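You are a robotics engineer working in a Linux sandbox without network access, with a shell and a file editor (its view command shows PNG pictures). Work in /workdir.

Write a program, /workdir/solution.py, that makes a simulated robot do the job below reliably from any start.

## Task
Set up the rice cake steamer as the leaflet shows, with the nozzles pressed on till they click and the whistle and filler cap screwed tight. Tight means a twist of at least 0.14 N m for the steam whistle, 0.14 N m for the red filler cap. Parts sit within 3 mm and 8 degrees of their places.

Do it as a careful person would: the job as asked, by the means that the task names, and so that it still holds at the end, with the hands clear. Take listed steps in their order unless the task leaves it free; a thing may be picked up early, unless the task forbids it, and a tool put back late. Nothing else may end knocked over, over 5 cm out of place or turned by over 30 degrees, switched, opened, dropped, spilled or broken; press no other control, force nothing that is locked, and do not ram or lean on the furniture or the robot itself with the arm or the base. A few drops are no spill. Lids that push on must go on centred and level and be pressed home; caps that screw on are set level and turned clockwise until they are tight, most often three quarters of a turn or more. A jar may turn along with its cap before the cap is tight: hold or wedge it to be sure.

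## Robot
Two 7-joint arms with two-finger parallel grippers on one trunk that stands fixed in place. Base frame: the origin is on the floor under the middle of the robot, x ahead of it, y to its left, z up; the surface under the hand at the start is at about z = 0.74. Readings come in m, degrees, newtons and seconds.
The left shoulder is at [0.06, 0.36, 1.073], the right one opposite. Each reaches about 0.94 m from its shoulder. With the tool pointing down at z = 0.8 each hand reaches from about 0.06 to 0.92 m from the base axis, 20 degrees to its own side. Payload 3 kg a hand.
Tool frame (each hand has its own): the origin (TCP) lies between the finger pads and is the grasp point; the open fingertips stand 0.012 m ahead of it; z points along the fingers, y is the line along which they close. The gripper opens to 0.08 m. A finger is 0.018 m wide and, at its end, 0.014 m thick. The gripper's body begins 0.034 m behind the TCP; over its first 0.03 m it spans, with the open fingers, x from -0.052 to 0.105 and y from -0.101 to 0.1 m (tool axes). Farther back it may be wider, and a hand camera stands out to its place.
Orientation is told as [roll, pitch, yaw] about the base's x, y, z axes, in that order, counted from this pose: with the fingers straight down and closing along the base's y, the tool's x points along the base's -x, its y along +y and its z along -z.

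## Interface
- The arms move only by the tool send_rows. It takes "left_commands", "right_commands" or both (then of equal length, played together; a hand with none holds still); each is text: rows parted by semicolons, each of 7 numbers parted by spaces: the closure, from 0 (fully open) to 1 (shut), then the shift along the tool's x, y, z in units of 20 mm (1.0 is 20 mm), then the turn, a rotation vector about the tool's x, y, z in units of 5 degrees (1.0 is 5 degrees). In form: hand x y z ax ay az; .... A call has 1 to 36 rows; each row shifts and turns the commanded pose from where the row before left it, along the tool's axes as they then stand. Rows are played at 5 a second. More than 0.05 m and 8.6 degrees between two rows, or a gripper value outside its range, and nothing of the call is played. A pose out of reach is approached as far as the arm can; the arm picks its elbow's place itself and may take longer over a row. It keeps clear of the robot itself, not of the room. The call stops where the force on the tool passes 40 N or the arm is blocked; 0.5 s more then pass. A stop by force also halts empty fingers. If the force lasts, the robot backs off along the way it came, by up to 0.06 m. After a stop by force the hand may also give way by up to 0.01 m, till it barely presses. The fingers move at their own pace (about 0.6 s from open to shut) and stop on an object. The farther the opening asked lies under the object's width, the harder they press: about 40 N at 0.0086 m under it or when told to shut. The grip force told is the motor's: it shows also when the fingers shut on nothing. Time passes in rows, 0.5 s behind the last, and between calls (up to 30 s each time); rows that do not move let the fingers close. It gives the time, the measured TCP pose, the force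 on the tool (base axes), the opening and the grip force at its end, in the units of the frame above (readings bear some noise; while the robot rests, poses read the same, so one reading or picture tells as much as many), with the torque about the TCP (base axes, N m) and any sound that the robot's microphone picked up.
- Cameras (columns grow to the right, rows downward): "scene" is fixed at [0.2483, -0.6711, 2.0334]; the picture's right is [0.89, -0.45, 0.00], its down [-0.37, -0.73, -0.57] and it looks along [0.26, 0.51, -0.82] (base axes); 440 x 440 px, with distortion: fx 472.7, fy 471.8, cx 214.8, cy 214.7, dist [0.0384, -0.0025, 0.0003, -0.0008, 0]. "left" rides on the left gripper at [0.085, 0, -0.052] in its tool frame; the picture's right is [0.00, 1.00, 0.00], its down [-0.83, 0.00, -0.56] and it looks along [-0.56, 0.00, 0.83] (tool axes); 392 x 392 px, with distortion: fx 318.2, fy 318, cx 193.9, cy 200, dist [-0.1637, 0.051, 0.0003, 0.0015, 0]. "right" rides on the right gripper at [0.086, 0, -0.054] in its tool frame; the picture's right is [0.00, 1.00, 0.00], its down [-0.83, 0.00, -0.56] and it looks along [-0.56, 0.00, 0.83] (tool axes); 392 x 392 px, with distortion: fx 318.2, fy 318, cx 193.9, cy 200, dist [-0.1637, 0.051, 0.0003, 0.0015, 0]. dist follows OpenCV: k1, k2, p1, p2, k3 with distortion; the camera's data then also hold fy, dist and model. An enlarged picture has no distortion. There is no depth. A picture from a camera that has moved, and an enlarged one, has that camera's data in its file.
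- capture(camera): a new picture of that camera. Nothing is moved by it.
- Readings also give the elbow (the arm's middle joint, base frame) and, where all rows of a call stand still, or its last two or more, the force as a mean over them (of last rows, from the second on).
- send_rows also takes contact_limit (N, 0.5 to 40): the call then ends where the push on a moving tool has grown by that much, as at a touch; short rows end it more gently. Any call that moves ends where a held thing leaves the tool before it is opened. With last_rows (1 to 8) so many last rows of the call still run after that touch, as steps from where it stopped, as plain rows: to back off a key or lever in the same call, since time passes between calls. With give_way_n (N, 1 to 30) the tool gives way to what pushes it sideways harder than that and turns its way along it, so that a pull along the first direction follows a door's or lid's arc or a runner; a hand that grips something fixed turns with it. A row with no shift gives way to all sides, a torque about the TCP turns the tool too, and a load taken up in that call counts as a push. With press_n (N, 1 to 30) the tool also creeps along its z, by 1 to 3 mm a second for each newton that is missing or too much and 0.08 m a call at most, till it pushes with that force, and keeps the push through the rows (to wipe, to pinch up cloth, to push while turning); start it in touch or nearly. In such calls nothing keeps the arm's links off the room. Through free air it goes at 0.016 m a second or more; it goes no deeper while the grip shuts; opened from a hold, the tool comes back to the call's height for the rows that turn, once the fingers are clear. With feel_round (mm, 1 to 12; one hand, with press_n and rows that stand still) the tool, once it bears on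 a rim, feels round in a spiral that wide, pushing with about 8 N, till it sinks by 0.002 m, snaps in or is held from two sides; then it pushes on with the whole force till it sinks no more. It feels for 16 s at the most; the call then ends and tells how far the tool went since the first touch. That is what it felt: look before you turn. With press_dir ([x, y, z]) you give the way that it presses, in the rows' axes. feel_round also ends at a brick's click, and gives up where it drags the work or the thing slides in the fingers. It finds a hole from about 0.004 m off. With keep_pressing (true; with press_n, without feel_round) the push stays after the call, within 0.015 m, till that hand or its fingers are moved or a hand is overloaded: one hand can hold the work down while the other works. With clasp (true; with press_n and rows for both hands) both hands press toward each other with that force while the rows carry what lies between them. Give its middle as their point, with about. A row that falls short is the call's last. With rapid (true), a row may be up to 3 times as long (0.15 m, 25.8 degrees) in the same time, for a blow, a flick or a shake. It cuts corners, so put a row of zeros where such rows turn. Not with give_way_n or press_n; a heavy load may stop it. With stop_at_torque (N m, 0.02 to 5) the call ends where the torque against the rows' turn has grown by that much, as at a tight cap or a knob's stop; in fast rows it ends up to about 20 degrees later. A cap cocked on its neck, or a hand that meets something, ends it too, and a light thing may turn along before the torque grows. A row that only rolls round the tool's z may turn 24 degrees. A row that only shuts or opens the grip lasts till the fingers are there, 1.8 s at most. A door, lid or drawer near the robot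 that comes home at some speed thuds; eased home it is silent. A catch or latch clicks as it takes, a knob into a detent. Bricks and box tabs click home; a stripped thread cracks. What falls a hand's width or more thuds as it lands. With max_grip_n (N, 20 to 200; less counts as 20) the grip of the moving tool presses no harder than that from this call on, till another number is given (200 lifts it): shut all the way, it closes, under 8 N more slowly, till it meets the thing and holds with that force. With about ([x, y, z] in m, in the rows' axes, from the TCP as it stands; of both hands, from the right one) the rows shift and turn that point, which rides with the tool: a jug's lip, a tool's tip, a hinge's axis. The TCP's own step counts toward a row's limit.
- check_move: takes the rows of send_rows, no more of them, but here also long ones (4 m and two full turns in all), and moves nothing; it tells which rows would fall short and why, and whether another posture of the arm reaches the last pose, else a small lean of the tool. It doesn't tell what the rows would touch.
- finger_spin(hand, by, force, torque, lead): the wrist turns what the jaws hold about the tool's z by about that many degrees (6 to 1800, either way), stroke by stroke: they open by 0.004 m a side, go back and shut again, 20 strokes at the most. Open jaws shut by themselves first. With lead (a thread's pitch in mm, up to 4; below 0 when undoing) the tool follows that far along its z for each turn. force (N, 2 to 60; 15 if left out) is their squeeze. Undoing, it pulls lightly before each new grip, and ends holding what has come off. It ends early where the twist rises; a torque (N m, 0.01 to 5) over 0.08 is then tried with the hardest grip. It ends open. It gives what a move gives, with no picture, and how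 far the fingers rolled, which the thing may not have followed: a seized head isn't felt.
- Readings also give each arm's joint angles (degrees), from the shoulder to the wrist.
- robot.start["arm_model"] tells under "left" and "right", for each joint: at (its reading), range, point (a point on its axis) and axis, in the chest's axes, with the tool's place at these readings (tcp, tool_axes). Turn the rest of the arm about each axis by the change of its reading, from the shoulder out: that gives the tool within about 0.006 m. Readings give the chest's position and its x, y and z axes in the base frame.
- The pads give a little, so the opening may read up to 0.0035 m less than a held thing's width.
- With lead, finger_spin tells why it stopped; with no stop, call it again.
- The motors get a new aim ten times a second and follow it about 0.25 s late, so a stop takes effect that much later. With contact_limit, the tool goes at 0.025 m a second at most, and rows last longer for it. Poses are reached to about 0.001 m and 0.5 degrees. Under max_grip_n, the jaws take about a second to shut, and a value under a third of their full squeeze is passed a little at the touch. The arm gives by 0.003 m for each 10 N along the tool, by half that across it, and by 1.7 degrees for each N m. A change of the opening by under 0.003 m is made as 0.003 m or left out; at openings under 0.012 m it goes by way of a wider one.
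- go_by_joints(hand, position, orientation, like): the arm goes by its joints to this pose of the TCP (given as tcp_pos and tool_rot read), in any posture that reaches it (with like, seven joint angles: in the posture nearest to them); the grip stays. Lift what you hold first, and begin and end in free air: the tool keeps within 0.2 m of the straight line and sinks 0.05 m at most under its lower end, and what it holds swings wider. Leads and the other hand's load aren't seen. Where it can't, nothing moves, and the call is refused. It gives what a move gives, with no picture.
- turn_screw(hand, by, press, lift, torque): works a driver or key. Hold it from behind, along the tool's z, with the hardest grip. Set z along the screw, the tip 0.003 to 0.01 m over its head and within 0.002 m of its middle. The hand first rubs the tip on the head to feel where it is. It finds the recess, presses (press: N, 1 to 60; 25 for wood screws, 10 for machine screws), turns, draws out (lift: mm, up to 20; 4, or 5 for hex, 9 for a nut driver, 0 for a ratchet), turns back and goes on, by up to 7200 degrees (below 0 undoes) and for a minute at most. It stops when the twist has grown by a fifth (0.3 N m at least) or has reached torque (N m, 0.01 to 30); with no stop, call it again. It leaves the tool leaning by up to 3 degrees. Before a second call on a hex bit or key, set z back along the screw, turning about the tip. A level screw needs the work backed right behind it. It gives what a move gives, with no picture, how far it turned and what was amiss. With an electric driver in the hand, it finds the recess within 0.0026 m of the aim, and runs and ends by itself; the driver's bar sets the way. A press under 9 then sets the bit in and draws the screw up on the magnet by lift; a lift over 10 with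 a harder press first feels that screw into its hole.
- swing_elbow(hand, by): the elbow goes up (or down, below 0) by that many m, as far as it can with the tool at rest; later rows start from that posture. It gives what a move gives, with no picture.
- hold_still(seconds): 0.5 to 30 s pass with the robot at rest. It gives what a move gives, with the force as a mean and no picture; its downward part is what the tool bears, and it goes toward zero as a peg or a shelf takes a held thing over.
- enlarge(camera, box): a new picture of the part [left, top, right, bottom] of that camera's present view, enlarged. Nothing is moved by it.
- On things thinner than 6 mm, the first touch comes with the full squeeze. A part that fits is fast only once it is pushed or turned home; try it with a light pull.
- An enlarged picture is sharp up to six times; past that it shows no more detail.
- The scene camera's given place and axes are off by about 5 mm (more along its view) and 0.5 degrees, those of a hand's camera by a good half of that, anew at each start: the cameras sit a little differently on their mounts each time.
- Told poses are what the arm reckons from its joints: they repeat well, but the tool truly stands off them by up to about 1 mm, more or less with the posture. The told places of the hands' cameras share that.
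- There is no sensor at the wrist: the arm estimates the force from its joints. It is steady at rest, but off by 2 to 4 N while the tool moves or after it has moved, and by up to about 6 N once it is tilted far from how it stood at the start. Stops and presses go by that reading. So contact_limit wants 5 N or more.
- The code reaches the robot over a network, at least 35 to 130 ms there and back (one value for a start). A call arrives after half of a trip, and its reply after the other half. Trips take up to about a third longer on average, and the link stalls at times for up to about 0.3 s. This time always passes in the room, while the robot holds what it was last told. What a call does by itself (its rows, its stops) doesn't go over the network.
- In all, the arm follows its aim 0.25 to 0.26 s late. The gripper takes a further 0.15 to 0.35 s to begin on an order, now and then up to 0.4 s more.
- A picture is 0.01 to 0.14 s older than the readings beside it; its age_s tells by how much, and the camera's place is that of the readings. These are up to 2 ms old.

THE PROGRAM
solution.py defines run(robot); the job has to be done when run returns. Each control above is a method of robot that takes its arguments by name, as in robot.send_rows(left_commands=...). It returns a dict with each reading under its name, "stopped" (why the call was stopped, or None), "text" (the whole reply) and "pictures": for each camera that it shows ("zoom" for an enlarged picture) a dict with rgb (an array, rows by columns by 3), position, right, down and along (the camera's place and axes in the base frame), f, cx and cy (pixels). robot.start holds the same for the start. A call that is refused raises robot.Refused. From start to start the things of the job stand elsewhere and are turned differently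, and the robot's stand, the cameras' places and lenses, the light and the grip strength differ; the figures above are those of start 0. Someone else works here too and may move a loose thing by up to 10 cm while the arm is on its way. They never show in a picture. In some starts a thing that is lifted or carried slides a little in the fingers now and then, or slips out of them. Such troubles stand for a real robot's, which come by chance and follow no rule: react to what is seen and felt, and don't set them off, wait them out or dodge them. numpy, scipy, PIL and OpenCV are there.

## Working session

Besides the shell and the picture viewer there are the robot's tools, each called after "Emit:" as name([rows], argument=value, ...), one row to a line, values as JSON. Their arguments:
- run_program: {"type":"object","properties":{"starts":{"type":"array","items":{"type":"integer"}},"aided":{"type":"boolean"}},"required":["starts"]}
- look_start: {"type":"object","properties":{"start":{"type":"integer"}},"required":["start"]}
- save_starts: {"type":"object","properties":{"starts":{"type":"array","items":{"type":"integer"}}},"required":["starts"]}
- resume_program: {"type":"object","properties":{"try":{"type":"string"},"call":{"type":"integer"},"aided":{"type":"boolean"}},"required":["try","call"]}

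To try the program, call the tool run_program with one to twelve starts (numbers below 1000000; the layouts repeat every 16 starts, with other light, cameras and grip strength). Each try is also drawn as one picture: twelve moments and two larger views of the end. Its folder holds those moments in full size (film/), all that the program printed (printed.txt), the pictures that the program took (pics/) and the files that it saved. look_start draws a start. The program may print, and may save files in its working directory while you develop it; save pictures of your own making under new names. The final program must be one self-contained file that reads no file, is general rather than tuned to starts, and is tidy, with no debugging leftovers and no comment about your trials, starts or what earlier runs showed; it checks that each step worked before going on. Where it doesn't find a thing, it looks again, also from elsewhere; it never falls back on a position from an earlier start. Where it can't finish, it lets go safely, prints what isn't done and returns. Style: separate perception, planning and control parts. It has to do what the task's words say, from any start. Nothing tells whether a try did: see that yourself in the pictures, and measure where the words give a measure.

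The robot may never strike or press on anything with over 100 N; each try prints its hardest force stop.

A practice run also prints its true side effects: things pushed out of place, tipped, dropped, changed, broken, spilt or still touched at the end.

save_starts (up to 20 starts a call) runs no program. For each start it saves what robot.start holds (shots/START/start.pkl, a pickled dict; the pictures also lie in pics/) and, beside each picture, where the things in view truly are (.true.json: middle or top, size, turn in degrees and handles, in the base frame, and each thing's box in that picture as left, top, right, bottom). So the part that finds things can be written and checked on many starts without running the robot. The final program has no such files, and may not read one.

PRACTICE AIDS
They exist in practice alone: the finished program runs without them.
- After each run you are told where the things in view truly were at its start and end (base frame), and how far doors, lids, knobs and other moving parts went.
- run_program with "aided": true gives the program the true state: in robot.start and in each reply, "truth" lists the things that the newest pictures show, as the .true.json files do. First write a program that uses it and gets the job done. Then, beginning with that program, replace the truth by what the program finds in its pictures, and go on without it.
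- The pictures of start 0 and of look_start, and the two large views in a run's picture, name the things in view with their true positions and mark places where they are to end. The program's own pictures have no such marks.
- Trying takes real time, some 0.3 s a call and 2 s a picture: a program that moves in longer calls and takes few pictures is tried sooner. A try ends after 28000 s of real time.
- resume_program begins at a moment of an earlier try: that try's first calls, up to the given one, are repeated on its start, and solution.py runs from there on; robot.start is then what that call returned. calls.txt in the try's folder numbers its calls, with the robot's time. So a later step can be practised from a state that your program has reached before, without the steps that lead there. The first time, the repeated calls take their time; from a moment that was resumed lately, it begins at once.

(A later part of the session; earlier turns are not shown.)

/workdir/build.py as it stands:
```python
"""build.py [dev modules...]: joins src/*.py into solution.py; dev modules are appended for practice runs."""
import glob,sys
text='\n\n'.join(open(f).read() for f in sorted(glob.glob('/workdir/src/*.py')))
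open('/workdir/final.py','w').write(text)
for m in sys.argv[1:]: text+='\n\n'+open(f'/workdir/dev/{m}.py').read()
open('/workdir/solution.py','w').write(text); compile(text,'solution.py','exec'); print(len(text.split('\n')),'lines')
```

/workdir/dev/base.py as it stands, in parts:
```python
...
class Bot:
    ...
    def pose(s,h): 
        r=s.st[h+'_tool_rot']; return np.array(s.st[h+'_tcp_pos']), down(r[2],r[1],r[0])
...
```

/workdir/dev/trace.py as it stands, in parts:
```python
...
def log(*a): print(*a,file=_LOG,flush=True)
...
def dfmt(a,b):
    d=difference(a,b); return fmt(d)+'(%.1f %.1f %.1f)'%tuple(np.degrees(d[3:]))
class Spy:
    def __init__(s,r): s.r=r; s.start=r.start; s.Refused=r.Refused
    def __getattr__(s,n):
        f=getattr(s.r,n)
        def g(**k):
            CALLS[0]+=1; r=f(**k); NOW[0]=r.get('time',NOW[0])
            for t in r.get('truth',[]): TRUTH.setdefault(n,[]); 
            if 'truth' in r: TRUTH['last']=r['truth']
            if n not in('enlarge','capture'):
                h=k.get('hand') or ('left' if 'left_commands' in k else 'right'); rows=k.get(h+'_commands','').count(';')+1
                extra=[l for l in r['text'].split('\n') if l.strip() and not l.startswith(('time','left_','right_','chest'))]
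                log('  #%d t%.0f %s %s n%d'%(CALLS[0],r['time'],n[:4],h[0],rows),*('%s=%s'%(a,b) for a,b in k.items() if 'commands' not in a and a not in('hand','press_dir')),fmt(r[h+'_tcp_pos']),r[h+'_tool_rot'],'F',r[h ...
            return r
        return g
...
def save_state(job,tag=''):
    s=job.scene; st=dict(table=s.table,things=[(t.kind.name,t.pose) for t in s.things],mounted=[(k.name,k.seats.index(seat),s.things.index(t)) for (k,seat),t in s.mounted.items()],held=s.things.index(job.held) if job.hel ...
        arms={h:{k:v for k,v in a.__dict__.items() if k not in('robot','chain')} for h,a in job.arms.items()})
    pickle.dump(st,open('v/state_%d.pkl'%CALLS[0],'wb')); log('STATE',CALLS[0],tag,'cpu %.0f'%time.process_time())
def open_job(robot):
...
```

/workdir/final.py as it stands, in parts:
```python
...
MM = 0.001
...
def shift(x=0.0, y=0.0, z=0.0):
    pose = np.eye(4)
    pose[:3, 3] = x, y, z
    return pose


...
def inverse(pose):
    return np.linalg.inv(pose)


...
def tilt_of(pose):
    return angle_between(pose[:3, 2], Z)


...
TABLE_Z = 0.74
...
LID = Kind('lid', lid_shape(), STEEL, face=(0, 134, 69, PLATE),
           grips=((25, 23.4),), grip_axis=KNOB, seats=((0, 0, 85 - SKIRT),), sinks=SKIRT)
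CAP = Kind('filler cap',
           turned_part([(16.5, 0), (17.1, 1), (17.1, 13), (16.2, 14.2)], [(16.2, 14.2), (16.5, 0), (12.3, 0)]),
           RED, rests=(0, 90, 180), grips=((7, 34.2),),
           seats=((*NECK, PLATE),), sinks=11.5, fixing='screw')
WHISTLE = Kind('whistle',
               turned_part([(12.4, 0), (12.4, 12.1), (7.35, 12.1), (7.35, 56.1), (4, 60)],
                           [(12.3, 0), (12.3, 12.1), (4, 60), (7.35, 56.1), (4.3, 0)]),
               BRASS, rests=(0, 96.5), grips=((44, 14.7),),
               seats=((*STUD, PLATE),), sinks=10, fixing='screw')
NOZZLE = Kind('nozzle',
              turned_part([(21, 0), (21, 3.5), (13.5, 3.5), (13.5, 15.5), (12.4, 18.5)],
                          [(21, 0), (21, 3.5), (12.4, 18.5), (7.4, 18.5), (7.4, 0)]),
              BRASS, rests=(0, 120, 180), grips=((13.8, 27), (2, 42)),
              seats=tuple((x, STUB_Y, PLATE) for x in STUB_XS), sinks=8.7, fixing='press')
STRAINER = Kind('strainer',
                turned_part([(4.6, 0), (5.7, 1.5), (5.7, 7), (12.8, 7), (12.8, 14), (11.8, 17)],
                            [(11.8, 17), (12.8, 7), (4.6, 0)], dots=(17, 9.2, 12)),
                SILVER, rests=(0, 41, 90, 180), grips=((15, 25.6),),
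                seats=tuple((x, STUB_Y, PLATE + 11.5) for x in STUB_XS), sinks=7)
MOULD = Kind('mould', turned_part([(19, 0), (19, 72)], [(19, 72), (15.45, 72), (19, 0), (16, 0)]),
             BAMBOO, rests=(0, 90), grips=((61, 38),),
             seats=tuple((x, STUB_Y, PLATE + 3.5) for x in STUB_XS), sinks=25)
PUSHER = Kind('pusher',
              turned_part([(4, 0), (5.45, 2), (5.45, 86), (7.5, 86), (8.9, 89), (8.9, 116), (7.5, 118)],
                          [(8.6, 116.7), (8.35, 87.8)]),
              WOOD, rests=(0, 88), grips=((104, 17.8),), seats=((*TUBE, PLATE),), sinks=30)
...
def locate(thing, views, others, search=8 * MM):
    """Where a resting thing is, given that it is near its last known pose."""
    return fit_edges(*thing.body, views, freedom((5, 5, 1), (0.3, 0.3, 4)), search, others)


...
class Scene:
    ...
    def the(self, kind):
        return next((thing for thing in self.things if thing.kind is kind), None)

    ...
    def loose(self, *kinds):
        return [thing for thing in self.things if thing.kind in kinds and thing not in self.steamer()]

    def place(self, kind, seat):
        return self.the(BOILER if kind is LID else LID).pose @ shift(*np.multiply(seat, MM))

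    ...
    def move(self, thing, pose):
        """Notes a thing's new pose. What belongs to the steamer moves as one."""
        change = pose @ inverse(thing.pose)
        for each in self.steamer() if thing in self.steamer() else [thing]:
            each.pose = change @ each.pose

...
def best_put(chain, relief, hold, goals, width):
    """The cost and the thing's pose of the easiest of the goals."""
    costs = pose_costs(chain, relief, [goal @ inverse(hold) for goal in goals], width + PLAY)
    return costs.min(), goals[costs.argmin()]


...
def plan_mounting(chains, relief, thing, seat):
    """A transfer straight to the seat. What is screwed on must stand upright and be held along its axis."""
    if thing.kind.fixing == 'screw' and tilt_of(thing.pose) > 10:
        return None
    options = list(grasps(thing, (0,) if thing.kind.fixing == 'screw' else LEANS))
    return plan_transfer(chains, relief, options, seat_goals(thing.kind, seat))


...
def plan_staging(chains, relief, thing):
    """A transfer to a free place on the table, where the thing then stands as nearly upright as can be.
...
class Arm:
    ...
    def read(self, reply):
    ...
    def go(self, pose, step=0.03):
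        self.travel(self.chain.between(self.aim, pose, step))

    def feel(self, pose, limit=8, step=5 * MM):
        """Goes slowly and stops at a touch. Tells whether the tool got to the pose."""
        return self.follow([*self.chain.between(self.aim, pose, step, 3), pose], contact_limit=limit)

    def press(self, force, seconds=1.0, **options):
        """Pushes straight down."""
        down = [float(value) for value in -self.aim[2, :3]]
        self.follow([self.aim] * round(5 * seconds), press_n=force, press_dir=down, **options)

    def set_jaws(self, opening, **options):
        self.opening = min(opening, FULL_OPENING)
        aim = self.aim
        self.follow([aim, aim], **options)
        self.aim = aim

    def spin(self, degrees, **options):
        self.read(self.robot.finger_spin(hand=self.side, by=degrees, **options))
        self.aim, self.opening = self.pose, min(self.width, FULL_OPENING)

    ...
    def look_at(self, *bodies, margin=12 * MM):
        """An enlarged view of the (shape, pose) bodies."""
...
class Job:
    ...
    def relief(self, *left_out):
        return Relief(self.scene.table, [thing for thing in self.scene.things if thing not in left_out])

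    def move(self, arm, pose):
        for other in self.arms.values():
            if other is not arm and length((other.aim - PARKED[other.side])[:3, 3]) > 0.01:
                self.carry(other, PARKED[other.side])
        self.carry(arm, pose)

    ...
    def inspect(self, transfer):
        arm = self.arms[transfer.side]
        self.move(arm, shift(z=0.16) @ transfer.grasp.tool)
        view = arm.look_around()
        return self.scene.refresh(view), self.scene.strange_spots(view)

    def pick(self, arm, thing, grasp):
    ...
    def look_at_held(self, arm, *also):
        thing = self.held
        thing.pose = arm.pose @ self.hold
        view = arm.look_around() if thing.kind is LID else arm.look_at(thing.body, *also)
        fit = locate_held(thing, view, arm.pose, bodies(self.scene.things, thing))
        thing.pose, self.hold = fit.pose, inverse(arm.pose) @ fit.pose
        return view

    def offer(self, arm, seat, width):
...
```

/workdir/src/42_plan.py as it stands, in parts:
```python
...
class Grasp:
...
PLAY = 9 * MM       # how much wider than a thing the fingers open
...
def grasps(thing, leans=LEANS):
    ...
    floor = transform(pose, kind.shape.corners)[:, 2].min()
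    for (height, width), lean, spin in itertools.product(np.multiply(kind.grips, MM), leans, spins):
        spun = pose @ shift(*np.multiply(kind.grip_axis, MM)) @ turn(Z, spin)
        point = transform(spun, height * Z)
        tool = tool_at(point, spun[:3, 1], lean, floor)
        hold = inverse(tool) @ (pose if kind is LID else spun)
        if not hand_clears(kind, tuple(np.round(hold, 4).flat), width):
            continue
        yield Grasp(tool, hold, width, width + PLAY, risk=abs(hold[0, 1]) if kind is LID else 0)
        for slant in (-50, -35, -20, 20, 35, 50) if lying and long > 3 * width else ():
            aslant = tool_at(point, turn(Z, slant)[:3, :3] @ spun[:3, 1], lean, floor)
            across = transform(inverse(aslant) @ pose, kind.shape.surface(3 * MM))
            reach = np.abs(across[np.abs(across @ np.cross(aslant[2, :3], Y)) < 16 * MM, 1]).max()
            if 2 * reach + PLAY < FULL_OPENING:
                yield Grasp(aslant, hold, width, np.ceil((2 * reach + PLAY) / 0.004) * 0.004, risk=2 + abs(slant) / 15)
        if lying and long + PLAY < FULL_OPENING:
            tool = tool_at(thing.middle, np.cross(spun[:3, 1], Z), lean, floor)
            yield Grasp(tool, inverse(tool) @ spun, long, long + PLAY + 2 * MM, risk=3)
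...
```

View /workdir/tmp/a.png

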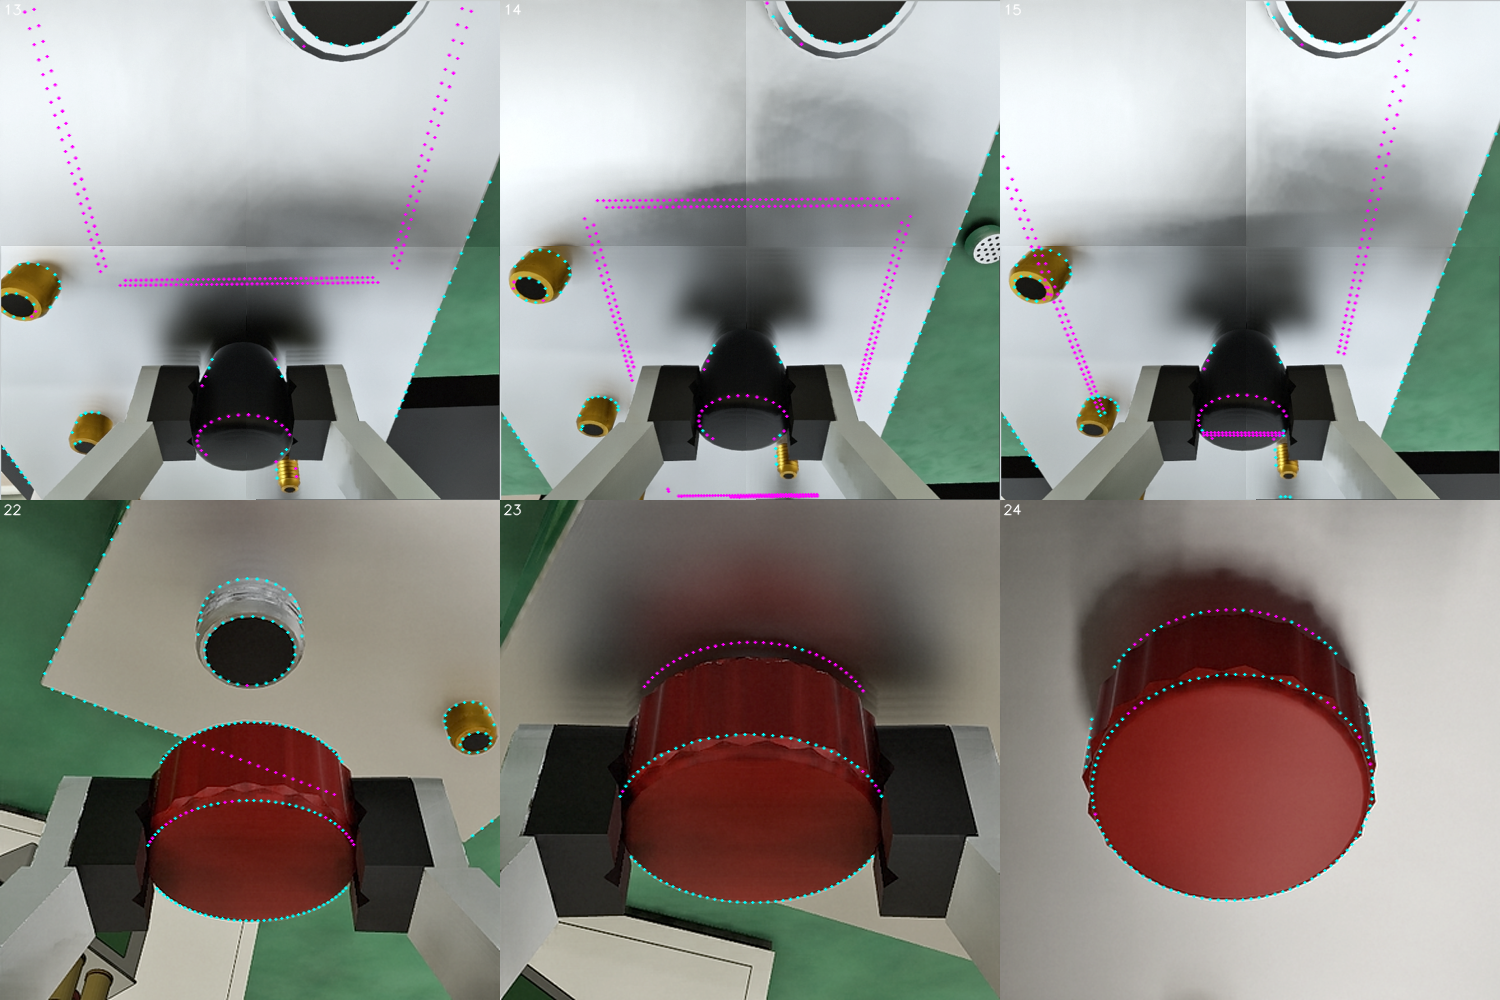

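```bash
cd /workdir && python3 - <<'EOF'
p='dev/trace.py'; s=open(p).read()
s=s.replace("not l.startswith(('time','left_','right_','chest'))]","not l.startswith(('time','left_','right_','chest','left joints','right joints','stopped'))]")
s=s.replace("'STOP:'+r['stopped'] if","'STOP:'+short(r['stopped']) if")
s=s.replace("class Spy:","def short(t): return t.replace('the force on the tool changed by as much as was asked','touch').replace(\"; the commanded pose now lies on the row's line, as far along as the tool got\",'').replace('stopped in ','').replace(' (left hand)','').replace(' (right hand)','')\nclass Spy:")
s=s.replace("            for t in r.get('truth',[]): TRUTH.setdefault(n,[]); \n","")
open(p,'w').write(s)
EOF
cat > dev/e2.py <<'EOF'
def fetch(job,kind,seat):
    sc=job.scene
    thing,tr=min(((t,p) for t in sc.loose(kind) for p in [plan_mounting(job.chains,job.relief(t),t,sc.place(kind,seat))] if p),key=lambda e:e[1].cost)
    g,s=job.inspect(tr); log('gone',[t.kind.name for t in g],'strange',[(x.pixel,x.area*1e6) for x in s])
    tr=plan_mounting(job.chains,job.relief(thing),thing,sc.place(kind,seat)); arm=job.arms[tr.side]
    job.pick(arm,thing,tr.grasp); home=job.offer(arm,seat,tr.grasp.width)
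    for h in (20,15,10,6,3):
        arm.feel(shift(z=(kind.sinks+h)*MM)@home); log('  at',h,dfmt(arm.pose,home))
    job.home=home; arm.home=home; save_state(job,'over '+kind.name)
    arm.feel(shift(z=-8*MM)@home,6); log('TOUCH off home',dfmt(arm.pose,home)); save_state(job); job.look_at_held(arm)
    return arm,thing,home
def leave(job,arm,thing,seat):
    thing.pose=arm.pose@job.hold; arm.set_jaws(arm.width+.01); job.held=None; arm.look_at(thing.body); arm.go(shift(z=.06)@arm.aim); v=arm.look_at(thing.body); thing.pose=locate(thing,[v],[]).pose
    log('TRUE',[(t['name'],t['centre'],t['size'],t.get('tilt')) for t in TRUTH.get('last',[])])
    if seat: job.scene.mounted[thing.kind,seat]=thing
    save_state(job)
def run(robot):
    job=open_job(robot); sc=job.scene; sc.mounted[CAP,CAP.seats[0]]=sc.the(CAP)
    thing=sc.the(WHISTLE); tr=plan_staging(job.chains,job.relief(thing),thing); job.inspect(tr); tr=plan_staging(job.chains,job.relief(thing),thing); arm=job.arms[tr.side]
    job.pick(arm,thing,tr.grasp); c,goal=best_put(arm.chain,job.relief(thing),job.hold,tr.goals,tr.grasp.width); home=goal@inverse(job.hold); log('tilt',tilt_of(goal))
    job.move(arm,shift(z=.02)@home); job.look_at_held(arm); arm.feel(shift(z=-.003)@home,6); log('TOUCH',dfmt(arm.pose,home)); job.hold=inverse(arm.pose)@shift(*goal[:2,3],TABLE_Z); leave(job,arm,thing,None)
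    arm,thing,home=fetch(job,WHISTLE,WHISTLE.seats[0]); arm.spin(1800,force=15,torque=.2,lead=1); log('off home',dfmt(arm.pose,home)); leave(job,arm,thing,WHISTLE.seats[0])
    arm,thing,home=fetch(job,NOZZLE,NOZZLE.seats[0])
    for f in (5,10,15,20,25,30): arm.press(f,2); log('press',f,dfmt(arm.pose,home))
    job.look_at_held(arm); leave(job,arm,thing,NOZZLE.seats[0])
    for k in (STRAINER,MOULD,PUSHER):
        arm,thing,home=fetch(job,k,k.seats[0]); leave(job,arm,thing,k.seats[0])
EOF
echo 010_start16 120 > tmp/resume.txt; python3 build.py trace e2
```

```text
1480 lines
```

Emit:
resume_program(try="010_start16", call=120, aided=true)

```text
start 16: the program crashed; ended at 354 s after 88 calls; force stops 0; side effects: none; picture: runs/011_start16/film.png
truly, at the start (base frame, m): steamer boiler middle [0.535, 0.176, 0.782], turned -2.0 degrees; steamer lid middle [0.755, 0.415, 0.76], turned -90.0 degrees; cake strainer middle [0.495, -0.131, 0.748], turned -65.0 degrees; bamboo mould middle [0.811, -0.265, 0.776], turned -147.0 degrees; cake strainer middle [0.592, -0.286, 0.748], turned 9.0 degrees; bamboo mould middle [0.456, -0.299, 0.776], turned -53.0 degrees; cake strainer middle [0.591, 0.013, 0.748], turned -149.0 degrees; bamboo mould middle [0.442, -0.379, 0.776], turned -153.0 degrees; cake strainer middle [0.59, -0.338, 0.748], turned 70.0 degrees; bamboo mould middle [0.743, -0.235, 0.776], turned -5.0 degrees; cake pusher middle [0.653, -0.283, 0.803], turned -93.0 degrees; steam nozzle middle [0.572, 0.414, 0.749], turned -160.0 degrees; steam nozzle middle [0.783, 0.63, 0.749], turned 122.0 degrees; steam nozzle middle [0.641, 0.516, 0.749], turned 113.0 degrees; steam nozzle middle [0.499, 0.581, 0.749], turned -122.0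 degrees; steam whistle middle [0.75, -0.132, 0.75], turned 114.0 degrees
truly, at the end (base frame, m): steamer boiler middle [0.535, 0.176, 0.782], turned -2.0 degrees; steamer lid middle [0.536, 0.175, 0.837], turned 178.0 degrees; cake strainer middle [0.495, -0.131, 0.748], turned -65.0 degrees; cake strainer middle [0.592, -0.286, 0.748], turned 9.0 degrees; bamboo mould middle [0.456, -0.299, 0.776], turned -53.0 degrees; cake strainer middle [0.591, 0.013, 0.748], turned -149.0 degrees; bamboo mould middle [0.442, -0.379, 0.776], turned -153.0 degrees; cake strainer middle [0.59, -0.338, 0.748], turned 70.0 degrees; cake pusher middle [0.653, -0.283, 0.803], turned -93.0 degrees; steam nozzle middle [0.572, 0.414, 0.749], turned -160.0 degrees; steam nozzle middle [0.783, 0.63, 0.749], turned 122.0 degrees; steam nozzle middle [0.627, 0.204, 0.838], turned -175.0 degrees; steam nozzle middle [0.499, 0.581, 0.749], turned -122.0 degrees; steam whistle middle [0.48, 0.143, 0.859], turned 100.0 degrees; red filler cap middle [0.625, 0.139, 0.835], turned -40.0 degrees; steamer leaflet middle [0.946, 0.056, 0.873], turned -89.0 degrees
Traceback (most recent call last):
  File "solution.py", line 1477, in run
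    job.look_at_held(arm); leave(job,arm,thing,NOZZLE.seats[0])
                           ~~~~~^^^^^^^^^^^^^^^^^^^^^^^^^^^^^^^
  File "solution.py", line 1465, in leave
    thing.pose=arm.pose@job.hold; arm.set_jaws(arm.width+.01); job.held=None; arm.look_at(thing.body); arm.go(shift(z=.06)@arm.aim); v=arm.look_at(thing.body); thing.pose=locate(thing,[v],[]).pose
                                                                                                       ~~~~~~^^^^^^^^^^^^^^^^^^^^^^
  File "solution.py", line 1239, in go
    self.travel(self.chain.between(self.aim, pose, step))
    ~~~~~~~~~~~^^^^^^^^^^^^^^^^^^^^^^^^^^^^^^^^^^^^^^^^^^
  File "solution.py", line 1236, in travel
    raise Trouble(f'the {self.side} arm did not get where it was sent ({self.stopped or "out of reach"})')
<run_path>.Trouble: the left arm did not get where it was sent (out of reach)
```

```bash
cd /workdir && cut -c1-200 runs/011_start16/log.txt
```

```text
  #121 t172 send r n16 [360.9 -400.5 1169.7] [0.1, 9.8, 0.3] F [-2.2, 0.8, -0.8] w49.0/0 
  #122 t176 send l n19 [741.8 -120.1 917.9] [0.0, -26.1, -66.3] F [-1.5, 0.9, 0.8] w35.0/0 
  #127 t183 send l n4 [744.0 -116.8 817.2] [0.0, -26.1, -65.3] F [-1.2, 1.5, 1.0] w35.0/0 
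  #128 t184 send l n2 [743.0 -117.6 817.5] [0.0, -26.1, -65.3] F [-1.6, 0.8, 1.0] w23.9/0 
    locate whistle [2] s0.90 n222 [0.4 1.1 1.1](0.3 0.1 -0.3)
  #130 t185 send l n2 [743.4 -117.0 789.0] [0.0, -26.1, -65.3] F [-1.3, 1.1, 1.9] w23.9/0 
  #131 t187 send l n8 contact_limit=8 [743.1 -117.1 758.6] [0.0, -26.1, -65.3] F [-0.7, -0.8, 1.8] w23.9/0 
    locate whistle [2, 3] s0.86 n401 [0.6 -1.3 -0.9](-0.4 -0.2 -0.0)
  #133 t188 send l n2 contact_limit=8 [743.9 -118.3 757.2] [0.0, -26.1, -65.3] F [0.1, 0.2, 1.6] w23.9/0 
  #134 t190 send l n2 [744.1 -118.1 757.4] [-0.1, -25.5, -65.3] F [0.2, 0.2, 2.3] w13.7/39 
  #135 t191 send l n5 [743.7 -118.3 787.4] [-0.1, -25.6, -65.3] F [-0.2, 0.7, 1.2] w13.7/39 
    locate_held whistle [4] s0.94 n109 [-0.4 -0.0 0.0](0.1 -0.2 0.2)
tilt 0.0
  #137 t197 send l n25 [392.9 -23.6 804.1] [0.9, 70.8, -149.3] F [-0.1, 1.3, 2.0] w13.7/39 
    locate_held whistle [5] s0.92 n108 [-0.2 0.1 -0.1](-0.1 -0.3 -0.2)
  #139 t199 send l n6 contact_limit=6 [392.5 -24.0 784.9] [1.0, 70.9, -149.2] F [0.4, 1.3, 2.1] w13.7/39 STOP:row 6: touch
TOUCH [0.2 0.4 0.1](-0.0 -0.2 -0.1)
  #140 t200 send l n2 [392.5 -24.0 784.8] [0.9, 70.9, -149.2] F [0.4, 1.2, 1.6] w23.9/0 
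  #142 t201 send l n3 [392.7 -24.3 844.8] [0.9, 70.8, -149.2] F [-1.1, 1.3, 2.3] w23.9/0 
    locate whistle [7] s0.98 n171 [0.1 -0.1 1.2](0.1 -0.2 -0.0)
TRUE [('steamer boiler', [0.535, 0.176, 0.782], [0.296, 0.134, 0.085], 0), ('steamer lid', [0.535, 0.175, 0.837], [0.268, 0.138, 0.041], 0), ('cake strainer', [0.495, -0.131, 0.748], [0.026, 0.026, 0.
STATE 143  cpu 11
  #144 t209 send l n31 [359.6 499.9 1170.2] [0.1, 10.2, 0.0] F [-0.9, 0.2, -0.1] w23.9/0 
  #145 t215 send r n29 [399.6 -19.7 948.5] [0.1, 0.0, -150.0] F [-1.1, -0.9, 1.1] w49.0/0 
gone [] strange []
  #150 t217 send r n4 [400.0 -18.9 848.8] [0.1, 0.0, -150.1] F [1.1, -1.5, 0.4] w49.0/0 
  #151 t219 send r n2 [399.9 -18.9 848.9] [0.1, 0.0, -150.1] F [1.0, -1.5, 0.5] w23.9/0 
    locate whistle [9] s0.89 n222 [0.9 0.4 0.0](0.2 -0.2 0.3)
  #153 t220 send r n2 [401.0 -19.0 819.3] [0.1, 0.0, -150.1] F [-0.5, -0.6, -0.1] w23.9/0 
  #154 t222 send r n8 contact_limit=8 [400.8 -19.4 788.7] [0.1, 0.0, -150.1] F [-0.5, 0.2, 1.8] w23.9/0 
    locate whistle [9, 10] s0.84 n449 [-0.9 -0.7 -1.7](0.2 -0.2 0.1)
  #156 t223 send r n2 contact_limit=8 [399.9 -19.6 787.5] [0.1, 0.0, -150.1] F [-0.9, -0.5, 1.1] w23.9/0 
  #157 t224 send r n2 [399.9 -19.7 787.4] [0.1, 0.0, -150.1] F [-0.9, -0.5, 1.2] w14.8/39 
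  #158 t226 send r n5 [399.6 -19.6 817.1] [0.1, 0.0, -150.1] F [1.1, 0.9, 1.1] w14.8/39 
    locate_held whistle [11] s0.94 n193 [0.1 -0.2 -0.3](0.5 -0.7 -0.0)
  #160 t233 send r n32 [479.9 146.2 919.3] [0.3, 0.2, -1.9] F [-0.5, -1.9, -1.2] w14.8/39 
    locate_held whistle [12] s0.92 n194 [0.4 0.1 -0.3](-0.2 -0.4 -0.0)
    locate lid [12] s0.91 n117 [-0.2 -1.3 0.2](-0.0 -0.1 0.3)
  #162 t235 send r n5 contact_limit=8 [480.7 144.5 904.8] [0.1, 0.6, -1.3] F [-1.4, 0.8, 0.9] w14.8/39 
  at 20 [0.0 0.4 30.5](-0.1 0.1 0.3)
  #163 t236 send r n3 contact_limit=8 [480.7 144.6 899.4] [0.1, 0.6, -1.3] F [0.7, 1.0, 1.4] w14.8/39 
  at 15 [0.0 0.5 25.1](-0.1 0.1 0.3)
  #164 t237 send r n3 contact_limit=8 [480.8 144.3 894.0] [0.1, 0.6, -1.8] F [-1.4, 0.2, 0.3] w14.8/39 
  at 10 [0.1 0.2 19.7](-0.1 0.1 -0.2)
  #165 t238 send r n2 contact_limit=8 [480.7 144.2 890.5] [0.1, 0.6, -1.8] F [0.0, -0.7, 2.3] w14.8/38 
  at 6 [0.0 0.1 16.2](-0.1 0.1 -0.2)
  #166 t239 send r n2 contact_limit=8 [480.9 144.1 887.2] [0.1, 0.6, -1.8] F [-0.4, -0.4, 2.5] w14.8/39 
  at 3 [0.2 -0.0 12.9](-0.1 0.1 -0.2)
STATE 166 over whistle cpu 12
  #167 t241 send r n6 contact_limit=6 [480.1 144.3 879.6] [0.1, 0.5, -1.8] F [-0.7, -0.1, 2.9] w14.8/39 STOP:row 4: touch
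TOUCH off home [-0.6 0.2 5.3](-0.1 -0.0 -0.2)
STATE 167  cpu 12
    locate_held whistle [13] s0.93 n192 [0.1 0.1 -0.1](-0.3 -0.6 -0.0)
  #169 t301 fing r n1 by=1800 force=15 torque=0.2 lead=1 [479.2 144.3 876.6] [-0.1, 0.7, -82.3] F [-0.3, 0.2, -0.1] w25.1/0  fingers rolled: 980.0 strokes: 6
off home [-1.5 0.2 2.3](-0.1 0.4 -80.7)
  #170 t303 send r n2 [479.2 144.3 876.6] [-0.1, 0.7, -82.3] F [-0.3, 0.1, -0.2] w35.0/0 
  #172 t304 send r n4 [479.6 144.5 936.8] [-0.1, 0.7, -82.3] F [-1.3, -0.5, -0.8] w35.0/0 
    locate whistle [15] s0.95 n220 [0.2 -0.8 0.2](0.3 -0.1 0.2)
TRUE [('steamer boiler', [0.535, 0.176, 0.782], [0.296, 0.134, 0.085], 0), ('steamer lid', [0.535, 0.175, 0.837], [0.268, 0.138, 0.041], 0), ('cake strainer', [0.495, -0.131, 0.748], [0.026, 0.026, 0.
STATE 173  cpu 12
  #174 t309 send r n15 [359.6 -399.9 1170.8] [0.1, 9.8, 0.1] F [-0.1, 0.2, -0.8] w35.0/0 
  #175 t312 send l n10 [640.1 516.0 914.6] [-0.1, 0.2, -60.1] F [-0.1, 0.4, 0.3] w23.9/0 
gone [] strange []
  #180 t315 send l n9 [641.3 516.5 813.7] [-0.3, 0.0, -120.0] F [-1.0, 2.2, 1.9] w23.9/0 
  #181 t316 send l n2 [641.2 516.5 813.8] [-0.3, 0.0, -120.0] F [-1.0, 2.3, 1.9] w50.9/0 
    locate nozzle [17] s0.97 n297 [0.2 0.2 1.2](0.1 -0.1 -0.0)
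  #183 t317 send l n2 [641.6 515.8 784.7] [-0.4, 0.0, -119.9] F [-1.5, 0.1, 0.1] w50.9/0 
  #184 t319 send l n7 contact_limit=8 [641.5 516.8 755.1] [0.1, 0.1, -120.0] F [0.1, -0.5, 0.2] w50.9/0 
    locate nozzle [17, 18] s0.97 n594 [-0.1 -0.1 -0.2](0.0 0.0 0.0)
  #186 t320 send l n2 contact_limit=8 [641.6 516.8 755.2] [0.1, 0.1, -120.0] F [0.1, -0.5, 0.2] w50.9/0 
  #187 t322 send l n2 [641.4 516.1 754.5] [0.1, 0.1, -120.0] F [0.1, 1.1, 1.4] w40.3/39 
  #188 t323 send l n5 [641.1 516.2 784.8] [0.1, 0.1, -120.0] F [-0.3, 1.2, -0.1] w40.3/39 
    locate_held nozzle [19] s1.00 n256 [-0.5 -0.0 -0.8](0.1 0.1 0.0)
  #190 t328 send l n16 [626.6 206.0 885.1] [0.3, -0.1, -47.1] F [-1.2, 0.2, 0.7] w40.3/39 
    locate_held nozzle [20] s0.99 n255 [0.1 0.0 -0.1](-0.0 0.2 0.0)
    locate lid [20] s0.95 n63 [-0.5 -1.2 -0.2](-0.0 -0.1 -0.2)
  #192 t330 send l n5 contact_limit=8 [626.2 204.6 869.4] [0.2, -0.5, -47.2] F [0.3, 1.1, 1.6] w40.3/39 
  at 20 [-0.2 0.2 28.5](-0.0 -0.2 -0.1)
  #193 t330 send l n2 contact_limit=8 [626.4 204.9 864.7] [0.2, -0.5, -47.1] F [0.5, 1.1, 1.0] w40.3/39 
  at 15 [-0.0 0.5 23.8](-0.0 -0.2 0.0)
  #194 t332 send l n3 contact_limit=8 [626.7 204.4 859.9] [0.2, -0.5, -47.1] F [-0.1, 1.4, 1.2] w40.3/39 
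  at 10 [0.3 -0.0 19.0](-0.0 -0.2 0.0)
  #195 t333 send l n2 contact_limit=8 [626.8 204.3 855.6] [-0.3, -0.4, -47.1] F [-0.3, 0.8, 1.8] w40.3/39 
  at 6 [0.4 -0.1 14.7](-0.3 0.2 0.0)
  #196 t334 send l n2 contact_limit=8 [627.1 204.4 853.0] [-0.3, -0.4, -47.2] F [0.1, 1.1, 1.6] w40.3/39 
  at 3 [0.7 -0.0 12.1](-0.3 0.2 -0.1)
STATE 196 over nozzle cpu 15
  #197 t335 send l n5 contact_limit=6 [626.7 204.6 847.7] [-0.3, -0.3, -47.1] F [-1.5, 1.3, -0.8] w40.3/39 STOP:row 3: touch
TOUCH off home [0.3 0.2 6.8](-0.2 0.3 0.0)
STATE 197  cpu 15
    locate_held nozzle [21] s0.98 n254 [-0.1 0.2 -0.0](-0.1 0.9 0.0)
  #199 t338 send l n10 press_n=5 [626.8 204.4 847.7] [-0.3, -0.4, -47.1] F [-2.0, 1.6, 3.6] w40.3/39 
press 5 [0.4 -0.0 6.8](-0.3 0.2 0.0)
  #200 t340 send l n10 press_n=10 [626.8 204.4 847.7] [-0.2, -0.4, -47.1] F [-3.7, 2.4, 8.6] w40.3/39 
press 10 [0.4 -0.0 6.8](-0.2 0.1 0.0)
  #201 t343 send l n10 press_n=15 [626.9 204.3 846.8] [0.1, -0.2, -47.2] F [-3.6, 1.4, 14.8] w40.3/39 
press 15 [0.5 -0.1 5.9](0.1 0.0 -0.1)
  #202 t345 send l n10 press_n=20 [627.1 204.1 845.9] [0.1, -0.2, -47.2] F [-4.9, 2.1, 19.9] w40.3/39 
press 20 [0.7 -0.3 5.0](0.1 0.0 -0.1)
  #203 t348 send l n10 press_n=25 [627.1 204.4 841.6] [0.2, -0.3, -47.0] F [-4.6, 2.9, 24.7] w40.3/38  heard: snap
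press 25 [0.7 -0.0 0.7](0.1 -0.1 0.1)
  #204 t350 send l n10 press_n=30 [627.2 204.2 840.0] [0.0, -0.4, -46.8] F [-5.5, 3.5, 29.8] w40.3/39 
press 30 [0.8 -0.2 -0.9](-0.1 -0.0 0.3)
    locate_held nozzle [22] s0.97 n256 [0.5 -0.1 -2.0](0.1 -0.2 -0.0)
  #206 t353 send l n2 [627.1 204.5 840.1] [0.0, -0.2, -46.8] F [-0.6, 0.7, 1.5] w50.2/0 
  #208 t354 send l n3 [626.7 204.2 888.2] [0.0, -0.2, -46.8] F [-2.0, 0.5, 0.8] w50.2/0 
```

```bash
cd /workdir && python3 - <<'EOF'
p='src/42_plan.py'; s=open(p).read()
s=s.replace("""        yield Grasp(tool, hold, width, width + PLAY, risk=abs(hold[0, 1]) if kind is LID else 0)
""","""        makeshift = 6 * (width != kind.grips[0][1] * MM)
        yield Grasp(tool, hold, width, width + PLAY, risk=abs(hold[0, 1]) if kind is LID else makeshift)
""")
open(p,'w').write(s)
p='dev/e2.py'; s=open(p).read()
s=s[:s.index('def run')].replace("    log('TRUE',[(t['name'],t['centre'],t['size'],t.get('tilt')) for t in TRUTH.get('last',[])])","    log('TRUE',[(t['centre'],t['size'],t.get('tilt')) for t in arm.robot.capture(camera=arm.side)['truth'] if thing.kind.name in t['name'] and t['centre'][2]>.81])").replace("for h in (20,15,10,6,3):","for h in (15,3):")+'''def run(robot):
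    job=open_job(robot); sc=job.scene; arm=job.arms['right']; thing=job.held; home=arm.home
    for i in range(4):
        arm.spin(1800,force=15,torque=.2,lead=1); log('off home',dfmt(arm.pose,home),arm.moment); arm.look_at(thing.body)
        if arm.stopped: break
    log(arm.text)
    leave(job,arm,thing,WHISTLE.seats[0])
    arm,thing,home=fetch(job,NOZZLE,NOZZLE.seats[0])
    arm.press(30,2); log('press',dfmt(arm.pose,home)); log(arm.text)
    r=arm.robot
    for rows in ('1 0 0 0 0 0 0','1 0 0 -.05 0 0 0','1 0 0 -.05 0 0 0','.5 0 0 0 0 0 0','.5 0 0 -.1 0 0 0','.5 0 0 -.1 0 0 0','.5 0 0 -1 0 0 0','.5 0 0 0 0 0 0'):
        x=r.send_rows(**{arm.side+'_commands':rows}); arm.read(x)
    log(list(x)); arm.aim=arm.pose
    leave(job,arm,thing,NOZZLE.seats[0]); thing.pose=shift(z=.0017)@sc.place(NOZZLE,NOZZLE.seats[0])
    for k in (STRAINER,MOULD,PUSHER):
        arm,thing,home=fetch(job,k,k.seats[0]); leave(job,arm,thing,k.seats[0])
'''
open(p,'w').write(s)
EOF
echo 011_start16 167 > tmp/resume.txt; python3 build.py trace e2; head -3 runs/011_start16/calls.txt; tail -2 runs/011_start16/calls.txt
```

```text
1486 lines
1 2.1 s send_rows
2 4.5 s send_rows
3 6.8 s send_rows
207 353.0 s enlarge
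208 354.1 s send_rows
```

Emit:
resume_program(try="011_start16", call=167, aided=true)

```text
start 16: the program crashed; ended at 384 s after 46 calls; force stops 0; side effects: none; picture: runs/012_start16/film.png
truly, at the start (base frame, m): steamer boiler middle [0.535, 0.176, 0.782], turned -2.0 degrees; steamer lid middle [0.755, 0.415, 0.76], turned -90.0 degrees; cake strainer middle [0.495, -0.131, 0.748], turned -65.0 degrees; bamboo mould middle [0.811, -0.265, 0.776], turned -147.0 degrees; cake strainer middle [0.592, -0.286, 0.748], turned 9.0 degrees; bamboo mould middle [0.456, -0.299, 0.776], turned -53.0 degrees; cake strainer middle [0.591, 0.013, 0.748], turned -149.0 degrees; bamboo mould middle [0.442, -0.379, 0.776], turned -153.0 degrees; cake strainer middle [0.59, -0.338, 0.748], turned 70.0 degrees; bamboo mould middle [0.743, -0.235, 0.776], turned -5.0 degrees; cake pusher middle [0.653, -0.283, 0.803], turned -93.0 degrees; steam nozzle middle [0.572, 0.414, 0.749], turned -160.0 degrees; steam nozzle middle [0.783, 0.63, 0.749], turned 122.0 degrees; steam nozzle middle [0.641, 0.516, 0.749], turned 113.0 degrees; steam nozzle middle [0.499, 0.581, 0.749], turned -122.0 degrees; steam whistle middle [0.75, -0.132, 0.75], turned 114.0 degrees
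truly, at the end (base frame, m): steamer boiler middle [0.535, 0.176, 0.782], turned -2.0 degrees; steamer lid middle [0.536, 0.176, 0.837], turned 178.0 degrees; cake strainer middle [0.495, -0.131, 0.748], turned -65.0 degrees; bamboo mould middle [0.811, -0.265, 0.776], turned -147.0 degrees; cake strainer middle [0.592, -0.286, 0.748], turned 9.0 degrees; bamboo mould middle [0.456, -0.299, 0.776], turned -53.0 degrees; cake strainer middle [0.591, 0.013, 0.748], turned -149.0 degrees; bamboo mould middle [0.442, -0.379, 0.776], turned -153.0 degrees; cake strainer middle [0.59, -0.338, 0.748], turned 70.0 degrees; bamboo mould middle [0.743, -0.235, 0.776], turned -5.0 degrees; cake pusher middle [0.653, -0.283, 0.803], turned -93.0 degrees; steam nozzle middle [0.572, 0.414, 0.749], turned -160.0 degrees; steam nozzle middle [0.783, 0.63, 0.749], turned 122.0 degrees; steam nozzle middle [0.627, 0.204, 0.837], turned -68.0 degrees; steam nozzle middle [0.499, 0.581, 0.749], turned -122.0 degrees; steam whistle middle [0.48, 0.143, 0.858], turned 1.0 degrees
Traceback (most recent call last):
  File "solution.py", line 1485, in run
    arm,thing,home=fetch(job,k,k.seats[0]); leave(job,arm,thing,k.seats[0])
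                   ~~~~~^^^^^^^^^^^^^^^^^^
  File "solution.py", line 1457, in fetch
    g,s=job.inspect(tr); log('gone',[t.kind.name for t in g],'strange',[(x.pixel,x.area*1e6) for x in s])
        ~~~~~~~~~~~^^^^
  File "solution.py", line 1340, in inspect
    self.move(arm, shift(z=0.16) @ transfer.grasp.tool)
    ~~~~~~~~~^^^^^^^^^^^^^^^^^^^^^^^^^^^^^^^^^^^^^^^^^^
  File "solution.py", line 1313, in move
    self.carry(arm, pose)
    ~~~~~~~~~~^^^^^^^^^^^
  File "solution.py", line 1319, in carry
    arm.travel(route(arm.chain, self.relief(self.held), arm.aim, pose, points, 0.03 if self.held else 0.045))
    ~~~~~~~~~~^^^^^^^^^^^^^^^^^^^^^^^^^^^^^^^^^^^^^^^^^^^^^^^^^^^^^^^^^^^^^^^^^^^^^^^^^^^^^^^^^^^^^^^^^^^^^^^
  File "solution.py", line 1237, in travel
    raise Trouble(f'the {self.side} arm did not get where it was sent ({self.stopped or "out of reach"})')
<run_path>.Trouble: the left arm did not get where it was sent (out of reach)
```

```bash
cd /workdir && cut -c1-170 runs/012_start16/log.txt | grep -v '^left_\|^right_\|^chest\|^time'
```

```text
  #168 t301 fing r n1 by=1800 force=15 torque=0.2 lead=1 [479.7 142.6 876.8] [0.2, 0.2, -82.3] F [0.8, 1.0, -0.5] w25.1/0  fingers rolled: 980.0 strokes: 6
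off home [-1.0 -1.5 2.5](-0.3 -0.3 -80.7) [ 0.01  0.17 -0.02]
  #170 t333 fing r n1 by=1800 force=15 torque=0.2 lead=1 [479.8 143.6 876.5] [0.0, -0.3, 27.6] F [1.0, 0.0, 0.8] w24.7/0 STOP:the twist at the wrist rose to the torque as
off home [-0.9 -0.5 2.2](-0.0 -0.9 29.2) [ 0.1   0.06 -0.11]
fingers rolled: 125.0
strokes: 4
stopped: the twist at the wrist rose to the torque asked for
  #172 t334 send r n2 [479.8 143.6 876.5] [0.0, -0.3, 27.6] F [0.9, 0.1, 0.7] w35.0/0 
  #174 t336 send r n3 [479.4 143.4 936.4] [0.0, -0.2, 27.6] F [0.3, -0.5, -2.1] w35.0/0 
    locate whistle [4] s1.00 n221 [-0.6 -0.2 0.1](-0.0 0.6 0.1)
TRUE [([0.48, 0.144, 0.858], [0.025, 0.025, 0.06], 0)]
STATE 176  cpu 1
  #177 t341 send r n15 [360.9 -400.1 1170.6] [-0.1, 9.8, 0.1] F [-1.2, 0.4, -0.1] w35.0/0 
  #178 t343 send l n10 [640.3 516.1 916.9] [-0.1, 0.1, -59.9] F [-0.3, 0.8, 1.6] w23.9/0 
gone [] strange []
  #183 t347 send l n11 [640.2 516.9 818.5] [-0.2, 0.1, 14.9] F [-1.7, 0.5, 1.0] w23.9/0 
  #184 t348 send l n2 [640.1 516.8 818.6] [-0.2, 0.1, 14.8] F [-1.8, 0.5, 1.2] w35.7/0 
    locate nozzle [6] s0.98 n299 [-0.0 -0.7 -0.6](-0.1 0.0 0.0)
  #186 t349 send l n3 [641.1 516.6 787.5] [0.4, -0.2, 15.0] F [-1.7, 1.8, 1.6] w35.7/0 
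  #187 t351 send l n7 contact_limit=8 [641.3 516.0 757.8] [0.4, -0.2, 15.0] F [-0.3, 1.3, 1.9] w35.7/0 
    locate nozzle [6, 7] s0.98 n551 [-0.3 -0.1 0.6](0.0 0.3 0.2)
  #189 t352 send l n2 contact_limit=8 [641.2 516.1 757.8] [-0.2, 0.2, 15.0] F [-0.5, 0.7, 1.2] w35.7/0 
  #190 t354 send l n2 [641.2 516.2 757.8] [-0.2, 0.2, 15.0] F [-0.6, 0.9, 1.3] w25.8/39 
  #191 t355 send l n5 [640.4 515.9 787.7] [-0.2, 0.2, 15.0] F [-0.2, 0.4, 0.5] w25.8/39 
    locate_held nozzle [8] s0.99 n219 [-0.1 0.1 -0.1](-0.3 0.0 0.0)
  #193 t362 send l n28 [627.5 205.5 887.8] [-0.5, 0.1, -166.7] F [-1.3, 1.3, 1.5] w25.8/40 
    locate_held nozzle [9] s1.00 n218 [-0.1 0.0 0.0](-0.1 -0.0 0.0)
    locate lid [9] s0.78 n77 [0.2 -1.0 0.1](-0.2 0.0 -0.1)
  #195 t364 send l n5 contact_limit=8 [628.2 204.9 867.5] [0.0, 0.1, -167.1] F [-0.1, 1.1, 0.9] w25.8/39 
  at 15 [0.7 0.3 23.1](-0.1 -0.3 -0.0)
  #196 t365 send l n4 contact_limit=8 [627.1 204.8 855.6] [-0.3, -0.4, -167.1] F [0.4, 0.6, 0.2] w25.8/39 
  at 3 [-0.4 0.2 11.2](0.1 0.3 -0.0)
STATE 196 over nozzle cpu 4
  #197 t366 send l n5 contact_limit=6 [627.4 204.9 851.3] [-0.3, -0.3, -167.1] F [0.4, 1.1, -0.3] w25.8/39 STOP:row 3: touch
TOUCH off home [-0.1 0.3 6.9](0.1 0.2 -0.0)
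STATE 197  cpu 4
    locate_held nozzle [10] s1.00 n218 [0.0 -0.0 0.0](0.1 0.0 -0.0)
  #199 t369 send l n10 press_n=30 [627.8 204.6 844.5] [-0.1, 0.0, -167.4] F [-8.2, 6.5, 29.5] w25.8/38  heard: snap
press [0.3 0.0 0.1](-0.0 -0.2 -0.3)
left joints allow a turn about the tool's z of: [100.0, -250.0]
heard: snap
  #200 t370 send l n1 [627.9 204.6 844.5] [-0.1, 0.0, -167.4] F [-8.0, 6.4, 29.4] w25.8/39 
  #201 t371 send l n1 [628.0 204.6 844.4] [-0.1, 0.1, -167.4] F [-4.0, 4.9, 27.3] w25.8/39 
  #202 t371 send l n1 [628.0 204.6 844.4] [-0.1, 0.0, -167.4] F [-5.5, 3.7, 25.2] w25.8/39 
  #203 t373 send l n1 [628.0 204.9 844.4] [-0.1, 0.0, -167.4] F [0.1, 0.7, 1.9] w39.9/0 
  #204 t374 send l n1 [628.0 204.9 844.0] [0.0, 0.3, -167.3] F [-2.1, 4.4, 19.5] w39.9/0 
  #205 t375 send l n1 [628.0 204.8 844.0] [0.0, 0.2, -167.3] F [-1.2, 3.6, 15.5] w39.9/0 
  #206 t376 send l n1 [627.4 204.8 857.9] [-0.1, 0.0, -167.4] F [-1.1, -0.1, 0.5] w39.9/0 
  #207 t376 send l n1 [627.5 204.6 858.1] [-0.1, 0.0, -167.4] F [-1.3, -0.2, 0.6] w39.9/0 
['stopped', 'text', 'time', 'left_tcp_pos', 'left_tool_rot', 'left_wrist_force', 'left_mean force', 'left_moment', 'left_gripper_width', 'left_gripper_force', 'left_joint
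  #208 t378 send l n2 [627.5 204.6 858.2] [-0.1, 0.0, -166.9] F [-0.6, -0.3, 0.3] w49.8/0 
  #210 t379 send l n3 [627.5 204.7 918.3] [-0.3, -0.4, -167.0] F [1.1, 0.5, 1.4] w49.8/0 
    locate nozzle [12] s0.30 n299 [7.9 4.7 1.7](-0.1 -0.2 0.1)
TRUE [([0.627, 0.204, 0.837], [0.042, 0.042, 0.019], 0)]
STATE 212  cpu 4
  #213 t384 send l n13 [511.1 -93.5 918.9] [-0.3, 0.0, -85.2] F [0.5, 0.0, 0.9] w49.8/0  left hand out of reach, approached as far as the arm can: row 11 (row 11: joint 1
```

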